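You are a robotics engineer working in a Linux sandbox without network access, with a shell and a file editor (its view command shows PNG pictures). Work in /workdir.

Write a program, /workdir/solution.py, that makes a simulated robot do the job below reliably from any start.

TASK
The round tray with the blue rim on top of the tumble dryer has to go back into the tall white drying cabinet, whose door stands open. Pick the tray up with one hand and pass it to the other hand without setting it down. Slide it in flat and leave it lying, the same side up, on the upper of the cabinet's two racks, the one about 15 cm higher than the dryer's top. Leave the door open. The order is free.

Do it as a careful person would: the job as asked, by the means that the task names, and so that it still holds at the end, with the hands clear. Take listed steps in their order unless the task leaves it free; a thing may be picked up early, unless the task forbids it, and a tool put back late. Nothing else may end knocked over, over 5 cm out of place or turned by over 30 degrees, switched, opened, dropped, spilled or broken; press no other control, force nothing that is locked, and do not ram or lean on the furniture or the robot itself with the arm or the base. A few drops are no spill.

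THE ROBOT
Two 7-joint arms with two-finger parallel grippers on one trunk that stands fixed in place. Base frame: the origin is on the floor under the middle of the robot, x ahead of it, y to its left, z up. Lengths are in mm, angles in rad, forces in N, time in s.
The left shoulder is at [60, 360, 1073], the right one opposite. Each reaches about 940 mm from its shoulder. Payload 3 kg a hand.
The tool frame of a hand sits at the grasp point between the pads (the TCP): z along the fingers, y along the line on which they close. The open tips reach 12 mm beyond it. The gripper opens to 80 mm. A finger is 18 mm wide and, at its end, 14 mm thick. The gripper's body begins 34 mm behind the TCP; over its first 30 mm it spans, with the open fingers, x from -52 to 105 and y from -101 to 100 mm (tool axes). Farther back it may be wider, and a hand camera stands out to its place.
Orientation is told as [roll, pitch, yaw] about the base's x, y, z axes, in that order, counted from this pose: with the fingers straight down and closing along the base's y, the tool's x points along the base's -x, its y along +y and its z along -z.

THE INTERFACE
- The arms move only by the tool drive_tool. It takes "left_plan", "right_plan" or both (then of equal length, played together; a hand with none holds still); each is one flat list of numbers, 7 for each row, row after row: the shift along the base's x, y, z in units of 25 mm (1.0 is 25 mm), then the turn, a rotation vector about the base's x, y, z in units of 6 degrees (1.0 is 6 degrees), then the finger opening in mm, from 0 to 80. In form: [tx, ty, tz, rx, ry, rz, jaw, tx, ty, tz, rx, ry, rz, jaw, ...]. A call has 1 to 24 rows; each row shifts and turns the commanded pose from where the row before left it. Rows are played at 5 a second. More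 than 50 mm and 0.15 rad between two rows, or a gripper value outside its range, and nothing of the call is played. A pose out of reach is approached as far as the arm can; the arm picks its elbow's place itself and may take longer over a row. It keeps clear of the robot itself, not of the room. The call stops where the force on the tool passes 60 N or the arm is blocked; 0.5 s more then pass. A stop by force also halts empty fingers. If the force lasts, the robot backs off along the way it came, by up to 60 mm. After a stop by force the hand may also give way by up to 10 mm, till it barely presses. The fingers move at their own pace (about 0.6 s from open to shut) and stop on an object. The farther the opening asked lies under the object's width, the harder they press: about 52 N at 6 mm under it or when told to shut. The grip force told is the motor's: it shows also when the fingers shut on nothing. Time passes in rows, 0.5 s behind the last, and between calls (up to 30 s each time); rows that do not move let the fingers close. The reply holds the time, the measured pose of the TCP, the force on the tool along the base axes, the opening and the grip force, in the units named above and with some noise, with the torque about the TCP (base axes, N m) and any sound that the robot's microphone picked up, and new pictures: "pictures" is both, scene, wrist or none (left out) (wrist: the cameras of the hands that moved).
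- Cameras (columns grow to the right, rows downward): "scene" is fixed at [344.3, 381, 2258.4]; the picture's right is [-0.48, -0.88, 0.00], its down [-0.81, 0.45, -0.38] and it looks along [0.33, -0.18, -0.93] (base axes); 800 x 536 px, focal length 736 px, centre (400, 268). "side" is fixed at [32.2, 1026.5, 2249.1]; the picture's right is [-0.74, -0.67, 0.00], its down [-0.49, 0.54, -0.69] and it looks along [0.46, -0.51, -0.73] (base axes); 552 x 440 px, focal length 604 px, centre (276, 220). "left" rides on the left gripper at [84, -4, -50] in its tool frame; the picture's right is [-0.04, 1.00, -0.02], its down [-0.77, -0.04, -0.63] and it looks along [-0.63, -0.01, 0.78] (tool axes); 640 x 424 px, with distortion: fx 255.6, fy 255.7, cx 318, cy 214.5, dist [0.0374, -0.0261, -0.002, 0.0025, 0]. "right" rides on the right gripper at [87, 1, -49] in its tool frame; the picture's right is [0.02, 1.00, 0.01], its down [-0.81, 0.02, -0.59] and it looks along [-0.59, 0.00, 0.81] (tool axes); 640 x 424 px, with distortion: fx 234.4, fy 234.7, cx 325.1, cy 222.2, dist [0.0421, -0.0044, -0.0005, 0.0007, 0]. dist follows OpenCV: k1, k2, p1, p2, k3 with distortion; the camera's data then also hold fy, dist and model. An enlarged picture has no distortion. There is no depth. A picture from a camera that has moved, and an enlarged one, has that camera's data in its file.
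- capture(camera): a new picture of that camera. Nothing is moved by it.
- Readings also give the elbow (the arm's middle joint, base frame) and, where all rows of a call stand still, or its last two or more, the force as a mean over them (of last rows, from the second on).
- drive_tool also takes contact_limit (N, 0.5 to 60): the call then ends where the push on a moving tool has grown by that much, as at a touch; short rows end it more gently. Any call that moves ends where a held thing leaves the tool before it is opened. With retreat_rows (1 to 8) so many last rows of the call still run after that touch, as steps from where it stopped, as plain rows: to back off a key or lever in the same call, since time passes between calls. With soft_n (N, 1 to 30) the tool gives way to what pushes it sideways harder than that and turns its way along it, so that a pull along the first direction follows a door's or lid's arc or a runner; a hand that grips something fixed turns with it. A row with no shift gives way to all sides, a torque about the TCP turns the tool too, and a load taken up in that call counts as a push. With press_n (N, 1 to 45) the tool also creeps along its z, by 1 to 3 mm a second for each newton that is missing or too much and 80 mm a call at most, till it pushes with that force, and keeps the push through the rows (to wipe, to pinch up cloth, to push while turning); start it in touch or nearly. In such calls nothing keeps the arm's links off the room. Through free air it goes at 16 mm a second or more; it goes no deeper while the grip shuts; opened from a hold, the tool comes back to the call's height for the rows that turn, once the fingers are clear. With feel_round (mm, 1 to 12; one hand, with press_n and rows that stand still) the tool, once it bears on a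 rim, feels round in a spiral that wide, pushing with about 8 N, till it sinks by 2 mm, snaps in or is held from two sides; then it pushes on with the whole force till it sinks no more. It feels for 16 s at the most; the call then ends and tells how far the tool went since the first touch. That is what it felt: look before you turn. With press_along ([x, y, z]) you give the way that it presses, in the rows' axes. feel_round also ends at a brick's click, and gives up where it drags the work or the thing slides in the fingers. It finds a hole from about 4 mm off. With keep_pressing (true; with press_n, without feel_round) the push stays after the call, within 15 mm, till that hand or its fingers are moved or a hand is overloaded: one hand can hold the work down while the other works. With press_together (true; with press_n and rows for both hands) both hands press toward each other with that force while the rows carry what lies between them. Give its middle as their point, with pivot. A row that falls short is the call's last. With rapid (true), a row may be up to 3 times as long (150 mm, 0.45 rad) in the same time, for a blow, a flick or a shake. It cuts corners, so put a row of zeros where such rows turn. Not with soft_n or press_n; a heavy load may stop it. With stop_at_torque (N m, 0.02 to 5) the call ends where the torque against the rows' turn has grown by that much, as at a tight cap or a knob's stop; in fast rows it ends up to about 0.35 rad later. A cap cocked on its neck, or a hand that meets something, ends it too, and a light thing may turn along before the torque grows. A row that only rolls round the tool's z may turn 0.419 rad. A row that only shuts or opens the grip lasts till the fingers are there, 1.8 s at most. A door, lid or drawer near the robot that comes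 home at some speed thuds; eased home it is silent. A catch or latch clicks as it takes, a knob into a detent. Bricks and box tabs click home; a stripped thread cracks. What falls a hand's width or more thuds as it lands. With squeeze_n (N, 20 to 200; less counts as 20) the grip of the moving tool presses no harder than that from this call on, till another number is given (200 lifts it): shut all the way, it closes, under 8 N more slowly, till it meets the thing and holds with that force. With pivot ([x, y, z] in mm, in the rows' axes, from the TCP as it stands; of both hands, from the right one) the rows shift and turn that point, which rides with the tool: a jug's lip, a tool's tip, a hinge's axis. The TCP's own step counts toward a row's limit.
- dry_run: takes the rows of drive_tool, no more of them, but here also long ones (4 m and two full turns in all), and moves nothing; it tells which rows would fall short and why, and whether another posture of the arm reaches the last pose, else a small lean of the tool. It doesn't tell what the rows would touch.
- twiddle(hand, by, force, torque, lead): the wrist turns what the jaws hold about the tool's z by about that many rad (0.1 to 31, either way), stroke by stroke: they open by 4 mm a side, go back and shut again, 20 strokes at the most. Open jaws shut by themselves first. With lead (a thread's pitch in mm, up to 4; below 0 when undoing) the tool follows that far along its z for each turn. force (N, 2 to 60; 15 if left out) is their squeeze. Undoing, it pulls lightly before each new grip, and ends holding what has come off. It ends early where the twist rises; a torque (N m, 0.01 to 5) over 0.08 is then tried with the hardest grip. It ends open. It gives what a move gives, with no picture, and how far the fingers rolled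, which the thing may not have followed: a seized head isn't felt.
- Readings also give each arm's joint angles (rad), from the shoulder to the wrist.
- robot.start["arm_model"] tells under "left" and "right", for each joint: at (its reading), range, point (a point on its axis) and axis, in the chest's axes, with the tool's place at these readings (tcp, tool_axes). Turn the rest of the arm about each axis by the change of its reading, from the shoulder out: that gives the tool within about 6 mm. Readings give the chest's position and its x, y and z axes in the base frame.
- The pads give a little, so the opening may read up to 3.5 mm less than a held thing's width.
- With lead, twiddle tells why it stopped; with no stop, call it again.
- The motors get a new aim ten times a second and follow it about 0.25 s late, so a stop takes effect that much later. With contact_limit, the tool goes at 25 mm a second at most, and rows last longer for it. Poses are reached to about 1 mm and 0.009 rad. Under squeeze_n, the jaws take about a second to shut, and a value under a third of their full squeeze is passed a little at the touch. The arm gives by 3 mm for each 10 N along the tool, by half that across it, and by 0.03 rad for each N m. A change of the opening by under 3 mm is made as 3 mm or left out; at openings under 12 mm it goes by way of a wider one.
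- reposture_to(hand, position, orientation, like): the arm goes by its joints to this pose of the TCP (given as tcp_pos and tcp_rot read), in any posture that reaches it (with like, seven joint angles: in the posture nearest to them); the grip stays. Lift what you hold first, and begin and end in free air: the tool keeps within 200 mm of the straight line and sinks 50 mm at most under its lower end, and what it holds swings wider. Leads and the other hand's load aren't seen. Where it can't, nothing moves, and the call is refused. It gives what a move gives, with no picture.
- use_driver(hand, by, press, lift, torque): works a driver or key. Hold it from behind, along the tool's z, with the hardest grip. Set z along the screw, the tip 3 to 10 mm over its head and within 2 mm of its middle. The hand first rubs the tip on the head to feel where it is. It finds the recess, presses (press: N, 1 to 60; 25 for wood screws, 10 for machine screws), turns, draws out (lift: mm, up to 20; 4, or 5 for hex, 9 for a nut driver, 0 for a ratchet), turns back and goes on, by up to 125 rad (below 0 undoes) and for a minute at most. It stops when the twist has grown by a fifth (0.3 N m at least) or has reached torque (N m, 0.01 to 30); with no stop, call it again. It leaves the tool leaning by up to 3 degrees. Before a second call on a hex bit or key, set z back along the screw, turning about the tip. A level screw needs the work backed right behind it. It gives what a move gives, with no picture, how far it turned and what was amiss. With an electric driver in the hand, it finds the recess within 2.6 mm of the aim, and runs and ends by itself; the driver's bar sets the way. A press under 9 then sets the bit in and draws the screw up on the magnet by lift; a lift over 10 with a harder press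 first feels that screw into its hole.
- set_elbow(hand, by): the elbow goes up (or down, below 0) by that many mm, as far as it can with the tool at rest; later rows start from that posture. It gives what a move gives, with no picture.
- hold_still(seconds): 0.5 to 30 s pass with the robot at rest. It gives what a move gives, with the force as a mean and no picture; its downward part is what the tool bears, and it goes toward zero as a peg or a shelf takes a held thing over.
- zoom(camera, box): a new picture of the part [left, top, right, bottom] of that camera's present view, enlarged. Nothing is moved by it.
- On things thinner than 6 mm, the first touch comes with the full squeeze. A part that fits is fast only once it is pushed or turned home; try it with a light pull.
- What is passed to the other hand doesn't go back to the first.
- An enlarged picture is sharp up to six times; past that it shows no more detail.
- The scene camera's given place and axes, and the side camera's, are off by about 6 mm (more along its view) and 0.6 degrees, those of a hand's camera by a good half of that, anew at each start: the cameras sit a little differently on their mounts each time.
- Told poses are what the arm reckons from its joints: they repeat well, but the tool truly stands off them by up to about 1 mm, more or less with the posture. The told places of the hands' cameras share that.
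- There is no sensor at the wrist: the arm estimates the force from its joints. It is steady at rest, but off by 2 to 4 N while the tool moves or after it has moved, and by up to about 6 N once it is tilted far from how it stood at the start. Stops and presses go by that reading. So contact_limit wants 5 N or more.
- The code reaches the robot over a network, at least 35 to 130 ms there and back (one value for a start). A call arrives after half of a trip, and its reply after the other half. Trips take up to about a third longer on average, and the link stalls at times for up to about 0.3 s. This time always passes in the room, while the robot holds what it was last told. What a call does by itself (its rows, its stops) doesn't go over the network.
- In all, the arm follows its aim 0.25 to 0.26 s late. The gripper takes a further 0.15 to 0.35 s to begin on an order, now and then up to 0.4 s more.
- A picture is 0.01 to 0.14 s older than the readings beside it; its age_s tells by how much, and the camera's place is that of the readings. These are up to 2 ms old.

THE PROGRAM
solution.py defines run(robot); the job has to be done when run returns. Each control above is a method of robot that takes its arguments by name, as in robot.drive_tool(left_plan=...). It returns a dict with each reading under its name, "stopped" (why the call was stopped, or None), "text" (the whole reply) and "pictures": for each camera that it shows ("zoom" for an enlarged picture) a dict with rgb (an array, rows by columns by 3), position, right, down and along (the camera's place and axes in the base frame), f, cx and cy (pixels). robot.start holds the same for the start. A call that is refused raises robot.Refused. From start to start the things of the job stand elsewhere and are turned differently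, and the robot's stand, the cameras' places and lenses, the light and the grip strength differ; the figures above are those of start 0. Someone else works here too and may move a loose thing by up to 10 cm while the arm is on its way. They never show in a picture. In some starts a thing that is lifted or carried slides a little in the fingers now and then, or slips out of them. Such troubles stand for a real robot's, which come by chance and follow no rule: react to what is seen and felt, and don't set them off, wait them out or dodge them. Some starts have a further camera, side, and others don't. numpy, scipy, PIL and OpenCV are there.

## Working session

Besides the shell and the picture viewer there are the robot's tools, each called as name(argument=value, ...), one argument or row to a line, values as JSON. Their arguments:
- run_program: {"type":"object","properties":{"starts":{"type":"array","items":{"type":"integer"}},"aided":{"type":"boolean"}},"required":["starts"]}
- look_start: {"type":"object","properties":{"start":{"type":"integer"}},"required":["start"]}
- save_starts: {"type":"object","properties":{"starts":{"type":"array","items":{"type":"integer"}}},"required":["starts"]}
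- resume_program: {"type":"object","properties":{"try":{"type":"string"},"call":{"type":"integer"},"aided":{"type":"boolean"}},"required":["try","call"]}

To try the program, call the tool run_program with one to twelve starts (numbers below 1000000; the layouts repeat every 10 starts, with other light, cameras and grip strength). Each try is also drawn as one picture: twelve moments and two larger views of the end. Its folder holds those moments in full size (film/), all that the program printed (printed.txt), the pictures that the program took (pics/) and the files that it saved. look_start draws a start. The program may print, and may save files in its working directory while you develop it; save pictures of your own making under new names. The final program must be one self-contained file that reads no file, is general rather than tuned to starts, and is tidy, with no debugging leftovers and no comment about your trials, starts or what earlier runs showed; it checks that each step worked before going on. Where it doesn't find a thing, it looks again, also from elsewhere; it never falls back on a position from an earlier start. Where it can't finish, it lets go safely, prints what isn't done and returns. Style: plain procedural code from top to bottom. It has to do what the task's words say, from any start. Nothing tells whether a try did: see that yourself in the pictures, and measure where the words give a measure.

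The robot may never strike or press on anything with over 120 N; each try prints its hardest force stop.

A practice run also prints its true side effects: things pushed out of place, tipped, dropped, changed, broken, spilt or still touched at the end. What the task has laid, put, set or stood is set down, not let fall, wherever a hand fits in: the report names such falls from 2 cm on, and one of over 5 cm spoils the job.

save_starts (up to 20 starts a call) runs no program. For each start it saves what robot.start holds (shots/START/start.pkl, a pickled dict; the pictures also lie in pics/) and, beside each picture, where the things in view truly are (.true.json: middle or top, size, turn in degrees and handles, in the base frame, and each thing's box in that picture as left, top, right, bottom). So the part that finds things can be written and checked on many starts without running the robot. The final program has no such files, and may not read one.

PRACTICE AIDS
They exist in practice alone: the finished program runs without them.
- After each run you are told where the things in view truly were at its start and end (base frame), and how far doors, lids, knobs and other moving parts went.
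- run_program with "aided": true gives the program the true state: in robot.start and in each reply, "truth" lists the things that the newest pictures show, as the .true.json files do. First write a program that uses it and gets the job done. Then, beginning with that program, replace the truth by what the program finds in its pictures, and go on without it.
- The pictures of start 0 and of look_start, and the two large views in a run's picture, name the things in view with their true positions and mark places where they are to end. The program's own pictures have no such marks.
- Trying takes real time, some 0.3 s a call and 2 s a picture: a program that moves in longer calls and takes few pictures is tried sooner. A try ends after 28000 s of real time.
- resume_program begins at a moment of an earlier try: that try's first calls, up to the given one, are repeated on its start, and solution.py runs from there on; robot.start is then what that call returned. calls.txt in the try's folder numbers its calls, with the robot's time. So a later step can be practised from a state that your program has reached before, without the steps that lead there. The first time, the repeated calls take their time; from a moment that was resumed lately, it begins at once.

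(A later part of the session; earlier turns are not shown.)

```bash
cd /workdir && cat dev/main.py
```

```text
"""Takes the round tray off the dryer with the right hand, passes it to the left, and slides it onto the upper rack.

Lengths are in mm and headings in degrees about the vertical, all in the base frame.
A tray is four numbers: x, y, z of the middle of its top, and its radius.
A rack is a dict: the middle of its top's front edge, the heading into the cabinet and the edge's length.
"""
import cv2
import numpy as np
from scipy.optimize import least_squares
from scipy.spatial.transform import Rotation

UP = np.array([0.0, 0.0, 1.0])
FINGERS_DOWN = np.diag([-1.0, 1.0, -1.0])
SHOULDER = {"left": np.array([60.0, 360.0, 1073.0]), "right": np.array([60.0, -360.0, 1073.0])}
INWARD = {"left": -1, "right": 1}
TOOL_LENGTH = 207.0     # from the TCP back to the wrist
WRIST_OFFSET = 88.0     # of the wrist's joint from the tool's axis
WRIST_REACH = 690.0     # from the shoulder, with some bend left in the elbow

TRAY_RADIUS = 155.0     # a first guess; it is measured
TRAY_THICKNESS = 12.0
INLAY_SHARE = 0.735     # of the radius, where the blue rim begins
RACK_RISE = 150.0       # of the upper rack over the dryer's top
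FRAME_DEPTH = 55.0      # how far the cabinet's walls stand out in front of the rack

GRIP_DEPTH = 23.0       # of the TCP inside the rim
STAND_OFF = 45.0        # of the TCP outside the rim, before and after a grip
HOVER = 110.0           # height over the tray from which a level hand sees its top

readings = {}                           # the robot's latest readings
jaws = {"left": 80.0, "right": 80.0}    # the openings last asked for
trail = {"left": [], "right": []}       # the poses that a hand has carried the tray through since it shut


# ---------------------------------------------------------------- poses and moves

def heading(degrees):
    return np.array([np.cos(np.radians(degrees)), np.sin(np.radians(degrees)), 0.0])


def bearing(vector):
    return np.degrees(np.arctan2(vector[1], vector[0]))


def upright(yaw, lean):
    """Tool axes with the fingers down, their tips leaning toward the heading `yaw`."""
    return Rotation.from_euler("yz", [-lean, yaw], degrees=True).as_matrix() @ FINGERS_DOWN


def level(hand, yaw):
    """Tool axes with the fingers level along `yaw`, one over the other, the camera on the robot's side."""
    z, x = heading(yaw), heading(yaw + 90 * INWARD[hand])
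    return np.column_stack([x, np.cross(z, x), z])


def pose(hand):
    turn = Rotation.from_euler("xyz", readings[hand + "_tcp_rot"]).as_matrix()
    return np.array(readings[hand + "_tcp_pos"], float), turn @ FINGERS_DOWN


def way_to(hand, position, axes):
    """The shift and the rotation vector from the hand's present pose to this one."""
    here, turned = pose(hand)
    return np.asarray(position, float) - here, Rotation.from_matrix(axes @ turned.T).as_rotvec()


def try_move(robot, goals, step=40.0, **options):
    """Moves the hands straight to their (position, axes), easing in and out. Tells whether they got there."""
    for _ in range(6):
        ways = {hand: way_to(hand, *goal) for hand, goal in goals.items()}
        steps = max(max(np.linalg.norm(shift), 320 * np.linalg.norm(turn)) / step for shift, turn in ways.values())
        shares = np.array([0.3, 0.7] + [1.0] * int(np.clip(np.ceil(steps - 2), 0, 20)) + [0.7, 0.3])
        shares /= max(shares.sum(), steps)
        plans = {hand + "_plan": [float(number) for share in shares
                                  for number in (*(share * shift / 25), *(share * np.degrees(turn) / 6), jaws[hand])]
                 for hand, (shift, turn) in ways.items()}
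        readings.update(robot.drive_tool(**plans, **options))
        if readings["stopped"]:
            return False
        ways = [way_to(hand, *goal) for hand, goal in goals.items()]
        if all(np.linalg.norm(shift) < 4 and np.linalg.norm(turn) < 0.03 for shift, turn in ways):
            return True
    return False


def move(robot, goals, step=40.0, **options):
    if not try_move(robot, goals, step, **options):
        raise RuntimeError(f"a move of the {' and '.join(goals)} hand failed ({readings['stopped'] or 'out of reach'})")


def set_jaws(robot, hand, opening):
    """Opens or shuts the fingers and waits till they stand still."""
    jaws[hand] = float(opening)
    trail[hand].clear()
    for rows in (6, 2, 2, 2):
        before = readings[hand + "_grip_width"]
        readings.update(robot.drive_tool(**{hand + "_plan": [0, 0, 0, 0, 0, 0, jaws[hand]] * rows}))
        if abs(readings[hand + "_grip_width"] - before) < 0.5:
            return


def holds(hand):
    """Whether the shut fingers have something as thick as a tray between them."""
    return jaws[hand] == 0 and 5 < readings[hand + "_grip_width"] < 20


def back_away(robot, hand):
    """Opens a level hand and draws it off the rim."""
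    set_jaws(robot, hand, 80)
    if readings[hand + "_grip_width"] < 50:
        raise RuntimeError(f"the {hand} hand does not open")
    position, axes = pose(hand)
    move(robot, {hand: (position - (GRIP_DEPTH + STAND_OFF) * axes[:, 2], axes)}, step=20)


# ---------------------------------------------------------------- pictures

def photo(robot, camera):
    readings.update(robot.capture(camera=camera))
    return readings["pictures"][camera]


def project(pic, points):
    """Columns and rows of base-frame points in a picture, and which of them lie inside it."""
    d = np.asarray(points, float) - pic["position"]
    depth = d @ pic["along"]
    x = d @ pic["right"] / np.maximum(depth, 1e-3)
    y = d @ pic["down"] / np.maximum(depth, 1e-3)
    rr = np.minimum(x * x + y * y, 4.0)
    k1, k2, p1, p2, k3 = pic.get("dist", np.zeros(5))
    gain = 1 + rr * (k1 + rr * (k2 + rr * k3))
    u = pic["cx"] + pic["f"] * (x * gain + 2 * p1 * x * y + p2 * (rr + 2 * x * x))
    v = pic["cy"] + pic.get("fy", pic["f"]) * (y * gain + p1 * (rr + 2 * y * y) + 2 * p2 * x * y)
    rows, cols = pic["rgb"].shape[:2]
    return u, v, (depth > 1) & (rr < 3.2) & (u > 1) & (u < cols - 2) & (v > 1) & (v < rows - 2)


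def sample(pic, image, points):
    """The image's values at a 2-D grid of base-frame points, and which of them are in view."""
    u, v, seen = project(pic, points)
    u, v = (np.clip(a, -10, 5000).astype(np.float32) for a in (u, v))
    return cv2.remap(image, u, v, cv2.INTER_LINEAR, borderMode=cv2.BORDER_REPLICATE), seen


def log_colours(pic):
    """Logarithm of the colours: differences in it don't depend on brightness or colour cast."""
    return np.log(cv2.GaussianBlur(np.asarray(pic["rgb"], np.float32), (0, 0), 0.7) + 10)


def blueness(pic):
    colours = log_colours(pic)
    return colours[..., 2] - colours[..., 0]


# ---------------------------------------------------------------- finding the tray

def guess_tray(pic, low, high, radius):
    """Rough middle of the tray's top between these corners: the best match of a level blue ring, or None."""
    cell, pad = radius / 26, 34
    xs, ys = (np.arange(low[k] - pad * cell, high[k] + pad * cell, cell) for k in (0, 1))
    blue, best, middle = blueness(pic), 0.35, None
    for z in np.arange(low[2], high[2], 8.0):
        plan, seen = sample(pic, blue, np.stack(np.meshgrid(xs, ys, [z], indexing="ij"), -1)[:, :, 0])
        plan = np.where(seen, plan, np.nan)
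        score = 0.0
        for angle in range(0, 360, 10):
            cuts = []
            for share in (0.3, 0.62, 0.87, 1.25):
                i, j = pad + np.round(heading(angle)[:2] * share * radius / cell).astype(int)
                cuts.append(plan[i:i + len(xs) - 2 * pad, j:j + len(ys) - 2 * pad])
            inward = np.nan_to_num(cuts[2] - np.fmax(cuts[0], cuts[1]))
            outward = np.nan_to_num(cuts[2] - cuts[3], nan=0.1)
            score = score + np.clip(inward / 0.4, 0, 1) * np.clip(0.4 + outward / 0.3, 0, 1) / 36
        score = cv2.GaussianBlur(score, (0, 0), 1.5)
        i, j = np.unravel_index(score.argmax(), score.shape)
        if score[i, j] > best:
            best, middle = score[i, j], np.array([xs[i + pad], ys[j + pad], z])
    return middle


def rim_marks(pic, blue, top, radius, outer, span):
    """Points on the blue rim's inner or outer border. Each row: x, y, z, the radius, pixels per mm across it."""
    spokes = np.array([heading(angle) for angle in range(0, 360, 4)])
    radii = radius + np.arange(-span, span + 0.1, 0.5)
    cuts, seen = sample(pic, blue, top + spokes[:, None] * radii[:, None])
    steps = (cuts[:, 8:] - cuts[:, :-8]) * (seen[:, 8:] & seen[:, :-8]) * (-1 if outer else 1)
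    marks = top + spokes * radii[4:-4][steps.argmax(1)][:, None]
    scale = np.hypot(*np.subtract(project(pic, marks + spokes)[:2], project(pic, marks)[:2]))
    keep = steps.max(1) > 0.2 * np.minimum(scale, 1.0)
    if outer:
        # On the near side the tray's blue wall hides where its top ends.
        keep &= ((marks - pic["position"]) * spokes).sum(1) > 0
    return np.column_stack([marks, np.full(len(marks), radius), scale])[keep]


def rim_misses(top, eye, marks):
    """By how many pixels the marks miss the rim of a level tray with this top."""
    on_plane = eye + (marks[:, :3] - eye) * ((top[2] - eye[2]) / (marks[:, 2:3] - eye[2]))
    return (np.linalg.norm(on_plane - top, axis=1) - marks[:, 3]) * marks[:, 4]


def find_tray(pic, middle, spread, radius=TRAY_RADIUS):
    """The level tray within `spread` of `middle` in one picture, its distance taken from its size; or None."""
    top, blue = guess_tray(pic, np.subtract(middle, spread), np.add(middle, spread), radius), blueness(pic)
    if top is None:
        return None
    for span in (34, 26, 18, 12):
        marks = np.vstack([rim_marks(pic, blue, top, INLAY_SHARE * radius, False, span),
                           rim_marks(pic, blue, top, radius, True, span)])
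        if len(marks) < 15:
            return None
        fit = least_squares(rim_misses, top, args=(pic["position"], marks), loss="cauchy", f_scale=span / 12)
        top = fit.x
    return np.r_[top, radius] if (np.abs(fit.fun) < 2.5).sum() >= 75 else None


def size_tray(pics, sightings):
    """The tray whose size brings its sightings from several places together; None if no size does."""
    eyes = np.array([pic["position"] for pic in pics])
    rays = np.array(sightings)[:, :3] - eyes
    apart, spread = eyes - eyes.mean(0), rays - rays.mean(0)
    scale = -(apart * spread).sum() / (spread * spread).sum()
    if np.linalg.norm(apart + scale * spread, axis=1).max() > 18:
        return None
    return np.r_[(eyes + scale * rays).mean(0), scale * TRAY_RADIUS]


def look_for_tray(robot, hand, middle, spread, radius):
    """The tray as this hand's camera sees it; if need be, from higher up."""
    position, axes = pose(hand)
    for rise in (0, 40, 80):
        if rise:
            move(robot, {hand: (position + rise * UP, axes)})
        tray = find_tray(photo(robot, hand), middle, spread, radius)
        if tray is not None:
            return tray
    return None


# ---------------------------------------------------------------- finding the carton under the tray

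def foot_lines(pic, tray, grid, yaw, run_length):
    """For the front and the right face: how well a dark face stands on the run that begins at each grid point."""
    plan, seen = sample(pic, log_colours(pic).min(axis=2), grid)
    sight = grid - pic["position"]
    at_tray = grid + sight * (tray[2] - grid[..., 2:]) / sight[..., 2:]
    seen &= np.linalg.norm(at_tray - tray[:3], axis=2) > tray[3] + 20
    lines = []
    for axis, window in enumerate([(run_length, 1), (1, run_length)]):
        steps = np.roll(plan, 2, axis) - np.roll(plan, -2, axis)
        facing = seen & (sight @ heading(yaw + 90 * axis) > 0)
        lines.append(cv2.blur(facing * steps / (np.abs(steps) + 0.5), window, anchor=(0, 0)))
    return lines


def fit_carton(from_right, from_left, tray, rack):
    """The carton's near right corner and its heading, from where its dark faces meet the dryer's top; or None."""
    offsets, run_length = np.arange(-210.0, 120.0, 2.0), 65
    off_centre = np.hypot(offsets[:, None] + 0.65 * tray[3], offsets + 0.5 * tray[3]) / tray[3]
    below = np.r_[tray[:2], rack["edge"][2] - RACK_RISE]
    best, carton = 0.15, None
    for turn in range(-30, 31, 2):
        yaw = rack["yaw"] + turn
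        grid = below + offsets[:, None, None] * heading(yaw) + offsets[:, None] * heading(yaw + 90)
        front, right = foot_lines(from_right, tray, grid, yaw, run_length)
        front = np.minimum(front, foot_lines(from_left, tray, grid, yaw, run_length)[0])
        # A front that is flush with the dryer's has no foot line; then the likeliest place decides.
        score = (front.clip(0) + right - 0.2 * off_centre - abs(turn) / 200)[:-run_length, :-run_length]
        if score.max() > best:
            best, carton = score.max(), (grid[np.unravel_index(score.argmax(), score.shape)], yaw)
    return carton


# ---------------------------------------------------------------- finding the rack

DIPS = np.radians(np.arange(2.0, 80.0, 0.15))
SLANTS = np.arange(-2.0, 2.0, 0.01)


def level_edges(pic, colours, yaw, length):
    """Contrast of level lines that run square to the heading `yaw`, by dip and sideways slant of the view."""
    rays = np.cos(DIPS)[:, None] * heading(yaw) - np.sin(DIPS)[:, None] * UP
    fan, seen = sample(pic, colours, pic["position"] + 500 * (rays[:, None] + SLANTS[:, None] * heading(yaw + 90)))
    steps = (np.roll(fan, 1, 0) - np.roll(fan, -1, 0)) * seen[..., None]
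    steps[[0, -1]] = 0
    return np.linalg.norm(cv2.blur(np.clip(steps, -0.15, 0.15), (length, 1)), axis=2), seen


def fit_rack(pics, height):
    """The rack near this height, by its front edge: the long level line that all the pictures show; or None."""
    views = [(pic, log_colours(pic)) for pic in pics]
    yaw = max(np.arange(-18, 18.1, 0.5), key=lambda y: sum((level_edges(*view, y, 81)[0] ** 3).sum() for view in views))
    ahead, across = heading(yaw), heading(yaw + 90)
    depths, sides = np.arange(520.0, 900.0, 2.0), np.arange(-150.0, 1200.0, 10.0)
    heights = np.arange(height - 80, height + 100, 2.0)
    d, z, s = np.meshgrid(depths, heights, sides, indexing="ij", sparse=True)
    weakest, witnesses = 1.0, 0
    for pic, colours in views:
        edges, seen = level_edges(pic, colours, yaw, 7)
        edges = cv2.GaussianBlur(cv2.dilate(edges / (edges + 0.08), np.ones((5, 1))), (1, 0), 0, sigmaY=2.0)
        out, drop = d - pic["position"] @ ahead, pic["position"][2] - z
        row = np.searchsorted(DIPS, np.arctan2(drop, out)).clip(0, len(DIPS) - 1)
        col = np.searchsorted(SLANTS, (s - pic["position"] @ across) / np.hypot(out, drop)).clip(0, len(SLANTS) - 1)
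        weakest = np.minimum(weakest, np.where(seen[row, col], edges[row, col], 1.0))
        witnesses = witnesses + seen[row, col]
    total = np.cumsum(np.where(witnesses >= 2, weakest, 0.0) - 0.5, axis=2)
    stretch = total - np.minimum.accumulate(total, axis=2)
    i, j, end = np.unravel_index(stretch.argmax(), stretch.shape)
    begin = total[i, j, :end + 1].argmin()
    width = sides[end] - sides[begin] - 35     # smoothing along the line draws its ends out
    if stretch.max() < 5 or not 480 < width < 720:
        return None
    top = heights[j] + 9                       # the line that shows is the edge's rounded front, under the top
    return {"edge": depths[i] * ahead + (sides[begin + 1] + sides[end]) / 2 * across + top * UP,
            "yaw": yaw, "width": width}


def at_rack(rack, depth, side, z):
    """The point at height z, so far behind the middle of the rack's front edge and so far to its left."""
    point = rack["edge"] + depth * heading(rack["yaw"]) + side * heading(rack["yaw"] + 90)
    return np.array([point[0], point[1], z])


def on_rack(rack, point):
    """Depth and side of a point, as at_rack takes them."""
    offset = point[:3] - rack["edge"]
    return offset @ heading(rack["yaw"]), offset @ heading(rack["yaw"] + 90)


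# ---------------------------------------------------------------- looking round

def overview(robot):
    """A picture from the right hand that shows the tray on the dryer, and the tray in it."""
    for position, yaw in (([450, -260, 1300], -5), ([420, -450, 1350], 15), ([400, -220, 1200], -20)):
        move(robot, {"right": (position, upright(yaw, 12))})
        pic = photo(robot, "right")
        tray = find_tray(pic, [780, -320, 960], [330, 380, 130])
        if tray is not None:
            return pic, tray
    raise RuntimeError("no tray was seen lying flat on the dryer")


def survey_rack(robot, height):
    """The upper rack, from sets of looks at different heights in front of the cabinet."""
    for x, y in ((400, 420), (370, 340), (420, 460)):
        pics = []
        for aside, rise, yaw, lean in ((0, 360, 12, 8), (-120, 280, 22, 14), (30, 200, 8, 20), (0, 130, 12, 26)):
            move(robot, {"left": ([x, y + aside, height + rise], upright(yaw, lean))})
            pics.append(photo(robot, "left"))
        rack = fit_rack(pics, height)
        if rack is not None:
            return rack
    raise RuntimeError("the cabinet's upper rack was not seen")


def survey_tray(robot, rack):
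    """The tray, the carton under it, and the tray as the left hand sees it from the post where it then stays."""
    for yaw in (45, 38, 52, 45):
        above, rough = overview(robot)
        move(robot, {"right": (rough[:3] - 300 * heading(yaw) + 140 * UP, upright(yaw, 20))})
        post = np.array([min(lane(rack, rough, -450)[0], 420), max(rough[1] + 230, -110), rough[2] + 260])
        move(robot, {"left": (post, upright(bearing(rough[:3] - post), 16))})
        pics = [above, photo(robot, "right"), photo(robot, "left")]
        sightings = [rough] + [find_tray(pic, rough[:3], [130, 130, 60]) for pic in pics[1:]]
        tray = size_tray(pics, sightings) if all(seen is not None for seen in sightings) else None
        carton = None if tray is None else fit_carton(pics[1], pics[2], tray, rack)
        if carton is not None:
            return tray, carton, sightings[2]
        make_room(robot)
    raise RuntimeError("the tray and the carton under it could not be measured")


def make_room(robot):
    move(robot, {"left": ([400, 300, 1290], upright(0, 0))})


# ---------------------------------------------------------------- holding and carrying

def at_rim(hand, tray, yaw, outside, z):
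    """The level pose at height z that points at the tray's middle, its TCP so far outside the rim."""
    return np.r_[tray[:2], z] - (tray[3] + outside) * heading(yaw), level(hand, yaw)


def holding(hand, tray, middle, yaw):
    """The pose of a hand that holds the tray with its middle there."""
    return at_rim(hand, np.r_[middle, tray[3]], yaw, -GRIP_DEPTH, middle[2])


def raised(goal, rise):
    return goal[0] + rise * UP, goal[1]


def lane(rack, tray, side):
    """A place for the tray's middle in the free lane before the cabinet, a little higher than the rack."""
    point = at_rack(rack, -FRAME_DEPTH - tray[3] - 40, side, rack["edge"][2] + 40)
    return point - max(0.0, point[0] - 440) * heading(rack["yaw"])


def carry_heading(hand, middle):
    """The heading of a hand that holds the tray there with its wrist well off the shoulder and bent inward."""
    offset = (middle - SHOULDER[hand])[:2]
    distance, lever = np.linalg.norm(offset), TOOL_LENGTH + TRAY_RADIUS - GRIP_DEPTH
    bend = np.degrees(np.arccos(np.clip((distance ** 2 + lever ** 2 - 310 ** 2) / (2 * distance * lever), -1, 1)))
    return bearing(offset) + INWARD[hand] * max(bend, 22.0)


def carry(robot, hand, poses, step=25.0, **options):
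    """Takes the held tray through these poses. Tells whether it is still in the hand."""
    for goal in poses:
        trail[hand].append(pose(hand))
        if not try_move(robot, {hand: goal}, step, **options):
            readings.update(robot.hold_still(seconds=1.0))
            if holds(hand):
                raise RuntimeError(f"the {hand} hand was stopped while it carried the tray")
        if not holds(hand):
            return False
    return True


def lower_to_rest(robot, hand, lowest):
    """Lowers the held tray till two touches in a row stop it at one height. Tells whether it may be let go."""
    position, axes = pose(hand)
    touched = np.inf
    for _ in range(6):
        if try_move(robot, {hand: (np.r_[position[:2], lowest], axes)}, step=2.5, contact_limit=6):
            return False
        if touched - pose(hand)[0][2] < 2 or not holds(hand):
            return True
        touched = pose(hand)[0][2]
        try_move(robot, {hand: (np.r_[position[:2], touched + 4], axes)}, step=2.5)
    return False


# ---------------------------------------------------------------- picking up

def grip_heading(tray, carton):
    """The heading for the right hand that is within easy reach and leaves the lower finger clear of the carton."""
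    corner, carton_yaw = carton
    choices = []
    for yaw in range(-20, 111, 2):
        along = heading(yaw)
        wrist = tray[:3] - (tray[3] + STAND_OFF + TOOL_LENGTH) * along - SHOULDER["right"]
        reach = np.hypot(wrist @ along, np.linalg.norm(np.cross(wrist, along)) - WRIST_OFFSET)
        gripping = wrist + (STAND_OFF + GRIP_DEPTH) * along
        tip = tray[:3] - (tray[3] - GRIP_DEPTH - 12) * along
        clearance = min(max((corner - tip - edge * heading(yaw + 90)) @ heading(carton_yaw + face) for face in (0, 90))
                        for edge in (-9, 0, 9))
        if reach < WRIST_REACH and np.linalg.norm(wrist[:2]) > 280 and yaw - bearing(gripping) > 22 and clearance > -5:
            choices.append((min(clearance, 30) - abs(yaw - 75) / 10, yaw))
    if not choices:
        raise RuntimeError("no free stretch of the tray's rim is within reach")
    return max(choices)[1]


def stayed(robot, watched):
    """Whether the resting left hand still sees the tray where it saw it before."""
    now = find_tray(photo(robot, "left"), watched[:3], [40, 40, 30])
    return now is not None and np.linalg.norm(now - watched) < 8


def pick_up(robot, tray, carton, watched):
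    """Pinches the rim with the right hand and lifts, while the left one watches. Tells whether the tray is held."""
    yaw = grip_heading(tray, carton)
    hover = at_rim("right", tray, yaw, STAND_OFF, tray[2] + HOVER)
    move(robot, {"right": hover})
    near = look_for_tray(robot, "right", tray[:3], [130, 130, 30], tray[3])
    if near is None or np.linalg.norm(near - tray) > 25:
        return False

    # A grip that is a little too high only lifts the rim; one that is too low presses on the carton.
    z = (tray[2] + near[2]) / 2 - TRAY_THICKNESS / 2 + 2
    outside, inside = (at_rim("right", near, yaw, gap, z) for gap in (STAND_OFF, -GRIP_DEPTH))
    way_back = [hover]
    for goal in (raised(outside, 70), outside, inside):
        if not (try_move(robot, {"right": goal}, step=10, contact_limit=10) and stayed(robot, watched)):
            break
        way_back.append(goal)
    else:
        set_jaws(robot, "right", 0)
        if holds("right") and carry(robot, "right", [raised(inside, 35)], step=10):
            return True
        return False
    for goal in reversed(way_back):
        move(robot, {"right": goal}, step=20)
    return False


# ---------------------------------------------------------------- passing

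def pass_over(robot, rack, tray):
    """Brings the tray before the chest and takes its far side with the left hand. Tells whether that holds it."""
    meeting = lane(rack, tray, on_rack(rack, np.array([400.0, -30.0, 0.0]))[1])
    expected = np.r_[meeting + TRAY_THICKNESS / 2 * UP, tray[3]]
    move(robot, {"left": at_rim("left", expected, -90, STAND_OFF + 25, expected[2] + HOVER)})
    drawn_out = lane(rack, tray, on_rack(rack, tray)[1])
    yaw = max(bearing(pose("right")[1][:, 2]), carry_heading("right", drawn_out))
    if not carry(robot, "right", [holding("right", tray, drawn_out, yaw), holding("right", tray, meeting, 90)]):
        return False

    for _ in range(3):
        seen = look_for_tray(robot, "left", expected[:3], [90, 90, 30], tray[3])
        if not holds("right"):
            return False
        if seen is None:
            raise RuntimeError("the left hand does not see the tray in the right one")
        # The right hand's pads tell the tray's height better than the picture does.
        outside, inside = (at_rim("left", seen, -90, gap, pose("right")[0][2]) for gap in (STAND_OFF, -GRIP_DEPTH))
        move(robot, {"left": outside}, step=25)
        if try_move(robot, {"left": inside}, step=10, contact_limit=10):
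            set_jaws(robot, "left", 0)
            if holds("left"):
                return True
            set_jaws(robot, "left", 80)
        move(robot, {"left": outside}, step=20)
        move(robot, {"left": raised(outside, HOVER)})
    raise RuntimeError("the left hand got no hold of the tray")


# ---------------------------------------------------------------- laying it on the rack

def way_in(rack, tray):
    """Poses of the left hand that take the tray round the cabinet's right wall and in over the rack."""
    wall, z = -rack["width"] / 2, lane(rack, tray, 0)[2]
    swing = tray[3] + 65
    middles = [lane(rack, tray, wall + 60),
               at_rack(rack, -FRAME_DEPTH - 0.6 * swing, wall + 0.85 * swing, z),
               at_rack(rack, -FRAME_DEPTH, wall + 1.15 * swing, z)]
    poses = [holding("left", tray, middle, min(carry_heading("left", middle), rack["yaw"] - 20)) for middle in middles]
    # The lower finger and the gripper's body have to stay in front of the rack.
    yaw = min(carry_heading("left", at_rack(rack, 80, 0, z)), rack["yaw"] - 20)
    side = (tray[3] - GRIP_DEPTH) * np.sin(np.radians(rack["yaw"] - yaw))
    return poses + [(at_rack(rack, -34, side, z), level("left", yaw))]


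def lay_down(robot, rack, tray):
    """Sets the tray on the rack with its gripped side still over the edge. Gives the height of the rack's top."""
    poses, top = way_in(rack, tray), rack["edge"][2]
    if carry(robot, "left", poses[:2]) and carry(robot, "left", poses[2:], contact_limit=15):
        if not lower_to_rest(robot, "left", top - 20):
            raise RuntimeError("no rack was felt under the tray")
        if holds("left"):
            top = pose("left")[0][2] - readings["left_grip_width"] / 2
    back_away(robot, "left")
    return top


def slide_in(robot, rack, tray, top):
    """Pushes the tray to the rack's middle with two fingertips, and looks whether it lies there."""
    goal = at_rack(rack, 1.44 * tray[3], 0, top)
    lookout = (at_rack(rack, -150, 0, top + 200), upright(rack["yaw"], 15))
    move(robot, {"left": raised(pose("left"), 90)})
    set_jaws(robot, "left", 60)
    for tip_height in (17, 19, 15, None):
        move(robot, {"left": lookout})
        seen = look_for_tray(robot, "left", at_rack(rack, 150, 0, top + TRAY_THICKNESS), [180, 180, 30], tray[3])
        if seen is None or abs(seen[2] - top - TRAY_THICKNESS) > 25:
            raise RuntimeError("the tray is not seen lying on the upper rack")
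        way = (goal - seen[:3]) * [1, 1, 0]
        if np.linalg.norm(way) < 30:
            return
        if tip_height is None:
            raise RuntimeError("the tray lies on the upper rack, but not all the way in")
        yaw = rack["yaw"] + np.clip(bearing(way) - rack["yaw"], -25, 25)
        along, axes = heading(yaw), upright(yaw, 10)
        touch = np.r_[seen[:2], top + tip_height] - (tray[3] + 8) * along
        move(robot, {"left": (touch - 35 * along + 40 * UP, axes)})
        move(robot, {"left": (touch - 35 * along, axes)}, step=10)
        try_move(robot, {"left": (touch + (way @ along) * along, axes)}, step=10, contact_limit=15)
        move(robot, {"left": (pose("left")[0] - 30 * along + 30 * UP, axes)}, step=15)


# ---------------------------------------------------------------- the job

def do_job(robot):
    move(robot, {hand: ([400, pose(hand)[0][1], 1290], upright(0, 0)) for hand in jaws})
    rack = survey_rack(robot, overview(robot)[1][2])
    for _ in range(5):
        tray, carton, watched = survey_tray(robot, rack)
        if pick_up(robot, tray, carton, watched) and pass_over(robot, rack, tray):
            break
        if jaws["right"] == 0:
            back_away(robot, "right")
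            move(robot, {"right": raised(pose("right"), HOVER)})
        make_room(robot)
    else:
        raise RuntimeError("the right hand got no lasting hold of the tray")
    back_away(robot, "right")
    top = lay_down(robot, rack, tray)
    slide_in(robot, rack, tray, top)


def let_go(robot):
    """After a failure: sets a held tray down where something bears it, and opens the hands; never over thin air."""
    if holds("right"):
        if jaws["left"] == 0:
            back_away(robot, "left")
        taken_from = trail["right"][0] if trail["right"] else pose("right")
        for goal in reversed(trail["right"][1:]):
            move(robot, {"right": goal}, step=20)
        if lower_to_rest(robot, "right", taken_from[0][2] - 20):
            back_away(robot, "right")
    elif holds("left") and lower_to_rest(robot, "left", pose("left")[0][2] - 90):
        back_away(robot, "left")
    for hand in jaws:
        if holds(hand):
            print(f"The {hand} hand keeps the tray: nothing was felt under it to set it on.")
        else:
            set_jaws(robot, hand, 80)


def run(robot):
    readings.update(robot.start)
    try:
        do_job(robot)
        print("Done: the tray lies flat on the upper rack.")
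    except (RuntimeError, robot.Refused) as trouble:
        print(f"Not done: the tray is not in its place, because {trouble}.")
        try:
            let_go(robot)
        except (RuntimeError, robot.Refused) as further:
            print(f"The hands stay as they are, because {further}.")
```

```bash
cd /workdir && cat dev/logwrap.py; cat dev/t3.py; cat dev/data.py; ls; ls dev
```

```text
# ---- development logging
def _log(*a):
    with open("log.txt", "a") as f:
        print(readings.get("clock"), *a, file=f)

def _fmt(v):
    if isinstance(v, dict): return {k: _fmt(x) for k, x in v.items()}
    if isinstance(v, (tuple, list)): return [_fmt(x) for x in v]
    if isinstance(v, (np.ndarray, np.floating, float)): return np.round(v, 1).tolist()
    return v

def _wrap(name):
    f = globals()[name]
    def g(*a, **k):
        r = f(*a, **k)
        if name == "try_move":
            for h in a[1]:
                _log("move", r, h, *[readings[h + n] for n in ("_tcp_pos", "_wrist_force", "_grip_width")], np.round(readings[h + "_joint angles"], 2).tolist(), readings["stopped"] or "")
        else:
            _log(name, _fmt(r))
        return r
    globals()[name] = g

for _n in "try_move fit_tray fit_carton fit_rack grip_heading stayed pick_up pass_over lay_down slide_in lower_to_rest survey_tray look_for_tray".split():
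    _wrap(_n)
_run = run

def run(robot):
    drive = robot.drive_tool
    known = set(l.split(":")[0] for l in robot.start["text"].splitlines())
    def logged(**k):
        r = drive(**k)
        extra = [l for l in r["text"].splitlines() if l.split(":")[0] not in known and "mean" not in l and "truth" not in l]
        if extra: _log("TEXT", extra)
        with open("joints.txt", "a") as f:
            print(r["clock"], *r["left_joint angles"], *r["right_joint angles"], file=f)
        for t in (r.get("truth") or []):
            if t["name"] == "round tray": _log("TRUE", t["centre"], t["tilt"])
        return r
    robot.drive_tool = logged
    _run(robot)
import sys,time,pickle,os; sys.path.insert(0,'/workdir/dev')
from data import *; from main import *
np.set_printoptions(suppress=True,linewidth=200,precision=1)
for s,d in runs('002','003','004'):
    t=np.array(truth(s,'round tray')['centre'])+[0,0,6]
    b=truth(s,'fusing tape box') or (s%10==8 and dict(centre=[877,-191,919],yaw=-174))
    R=pics(d,'right'); L=pics(d,'left')
    if len(R)<3: continue
    if b: yaw=(b['yaw']+270)%180-90; k=np.array(b['centre'])-110*heading(yaw)-80*heading(yaw+90)-60*UP
    else: yaw=0; k=t
    n=5 if '004_' in d else 4
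    A,B,Hh=[load(f) for f in R[1:4]]; W=load(L[n])
    cache=d+'/rack.pkl'
    if not os.path.exists(cache): pickle.dump(fit_rack([load(f) for f in L[1:n]],t[2]),open(cache,'wb'))
    rk=pickle.load(open(cache,'rb'))
    r=truth(s,'drying cabinet upper rack'); e=np.array(r['top'])-220*heading(r['yaw']+90)
    S=[find_tray(A,[780,-320,960],[330,380,130])]; S+=[find_tray(p,S[0][:3],[130,130,60]) for p in (B,W)]
    sh=size_tray([A,B,W],S)
    if sh is None: print(s,'nosize',S); continue
    c=fit_carton(B,W,sh,rk); near=find_tray(Hh,sh[:3],[130,130,30],sh[3])
    print(s,bool(b),f"rack {np.round(rk['edge']-e)} tray {np.round(sh-[*t,0])} near {np.round(near[:3]-t)}",c and f"box {np.round(c[0]-k)} {c[1]-yaw} grip {grip_heading(sh,c)}")
import json, glob, cv2, numpy as np
def load(f):
    f=f[:-4] if f.endswith('.png') else f
    d=json.load(open(f+'.json')); d={k:(np.array(v,float) if isinstance(v,list) else v) for k,v in d.items()}
    d['rgb']=cv2.imread(f+'.png')[:,:,::-1].copy(); d['file']=f
    return d
def truth(start,name):
    for s in [start%10+k for k in (0,10,900,910,920,930)]:
        for f in glob.glob(f'/workdir/shots/{s}/pics/*.true.json'):
            for t in json.load(open(f))['things']:
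                if t['name']==name: return t
def runs(*pats):
    out=[]
    for p in pats: out+=sorted(glob.glob(f'/workdir/runs/{p}_start*'),key=lambda d:int(d.split('start')[-1]))
    return [(int(d.split('start')[-1]),d) for d in out]
def pics(d,cam): return sorted(glob.glob(f'{d}/pics/*_{cam}.png'))
dev
pics
runs
shots
solution.py
start0
a1.py
data.py
kin.py
logwrap.py
m1.png
m2.png
main.py
mont.py
motion.py
t1.py
t2.py
t3.py
vision.py
```

```bash
cd /workdir && python3 - <<'E'
s=open('dev/logwrap.py').read()
s=s.replace('"try_move fit_tray fit_carton','"try_move find_tray size_tray fit_carton')
s=s.replace('and "mean" not in l and "truth" not in l]','and "mean" not in l and "truth" not in l and "joints allow" not in l]')
open('dev/logwrap.py','w').write(s)
E
cat dev/main.py dev/logwrap.py > solution.py; python3 -c "import solution"; ls runs
```

```text
002_start0
003_start1
003_start10
003_start11
003_start12
003_start2
003_start3
003_start4
003_start5
003_start6
003_start7
003_start8
003_start9
004_start22
004_start27
004_start28
004_start29
```

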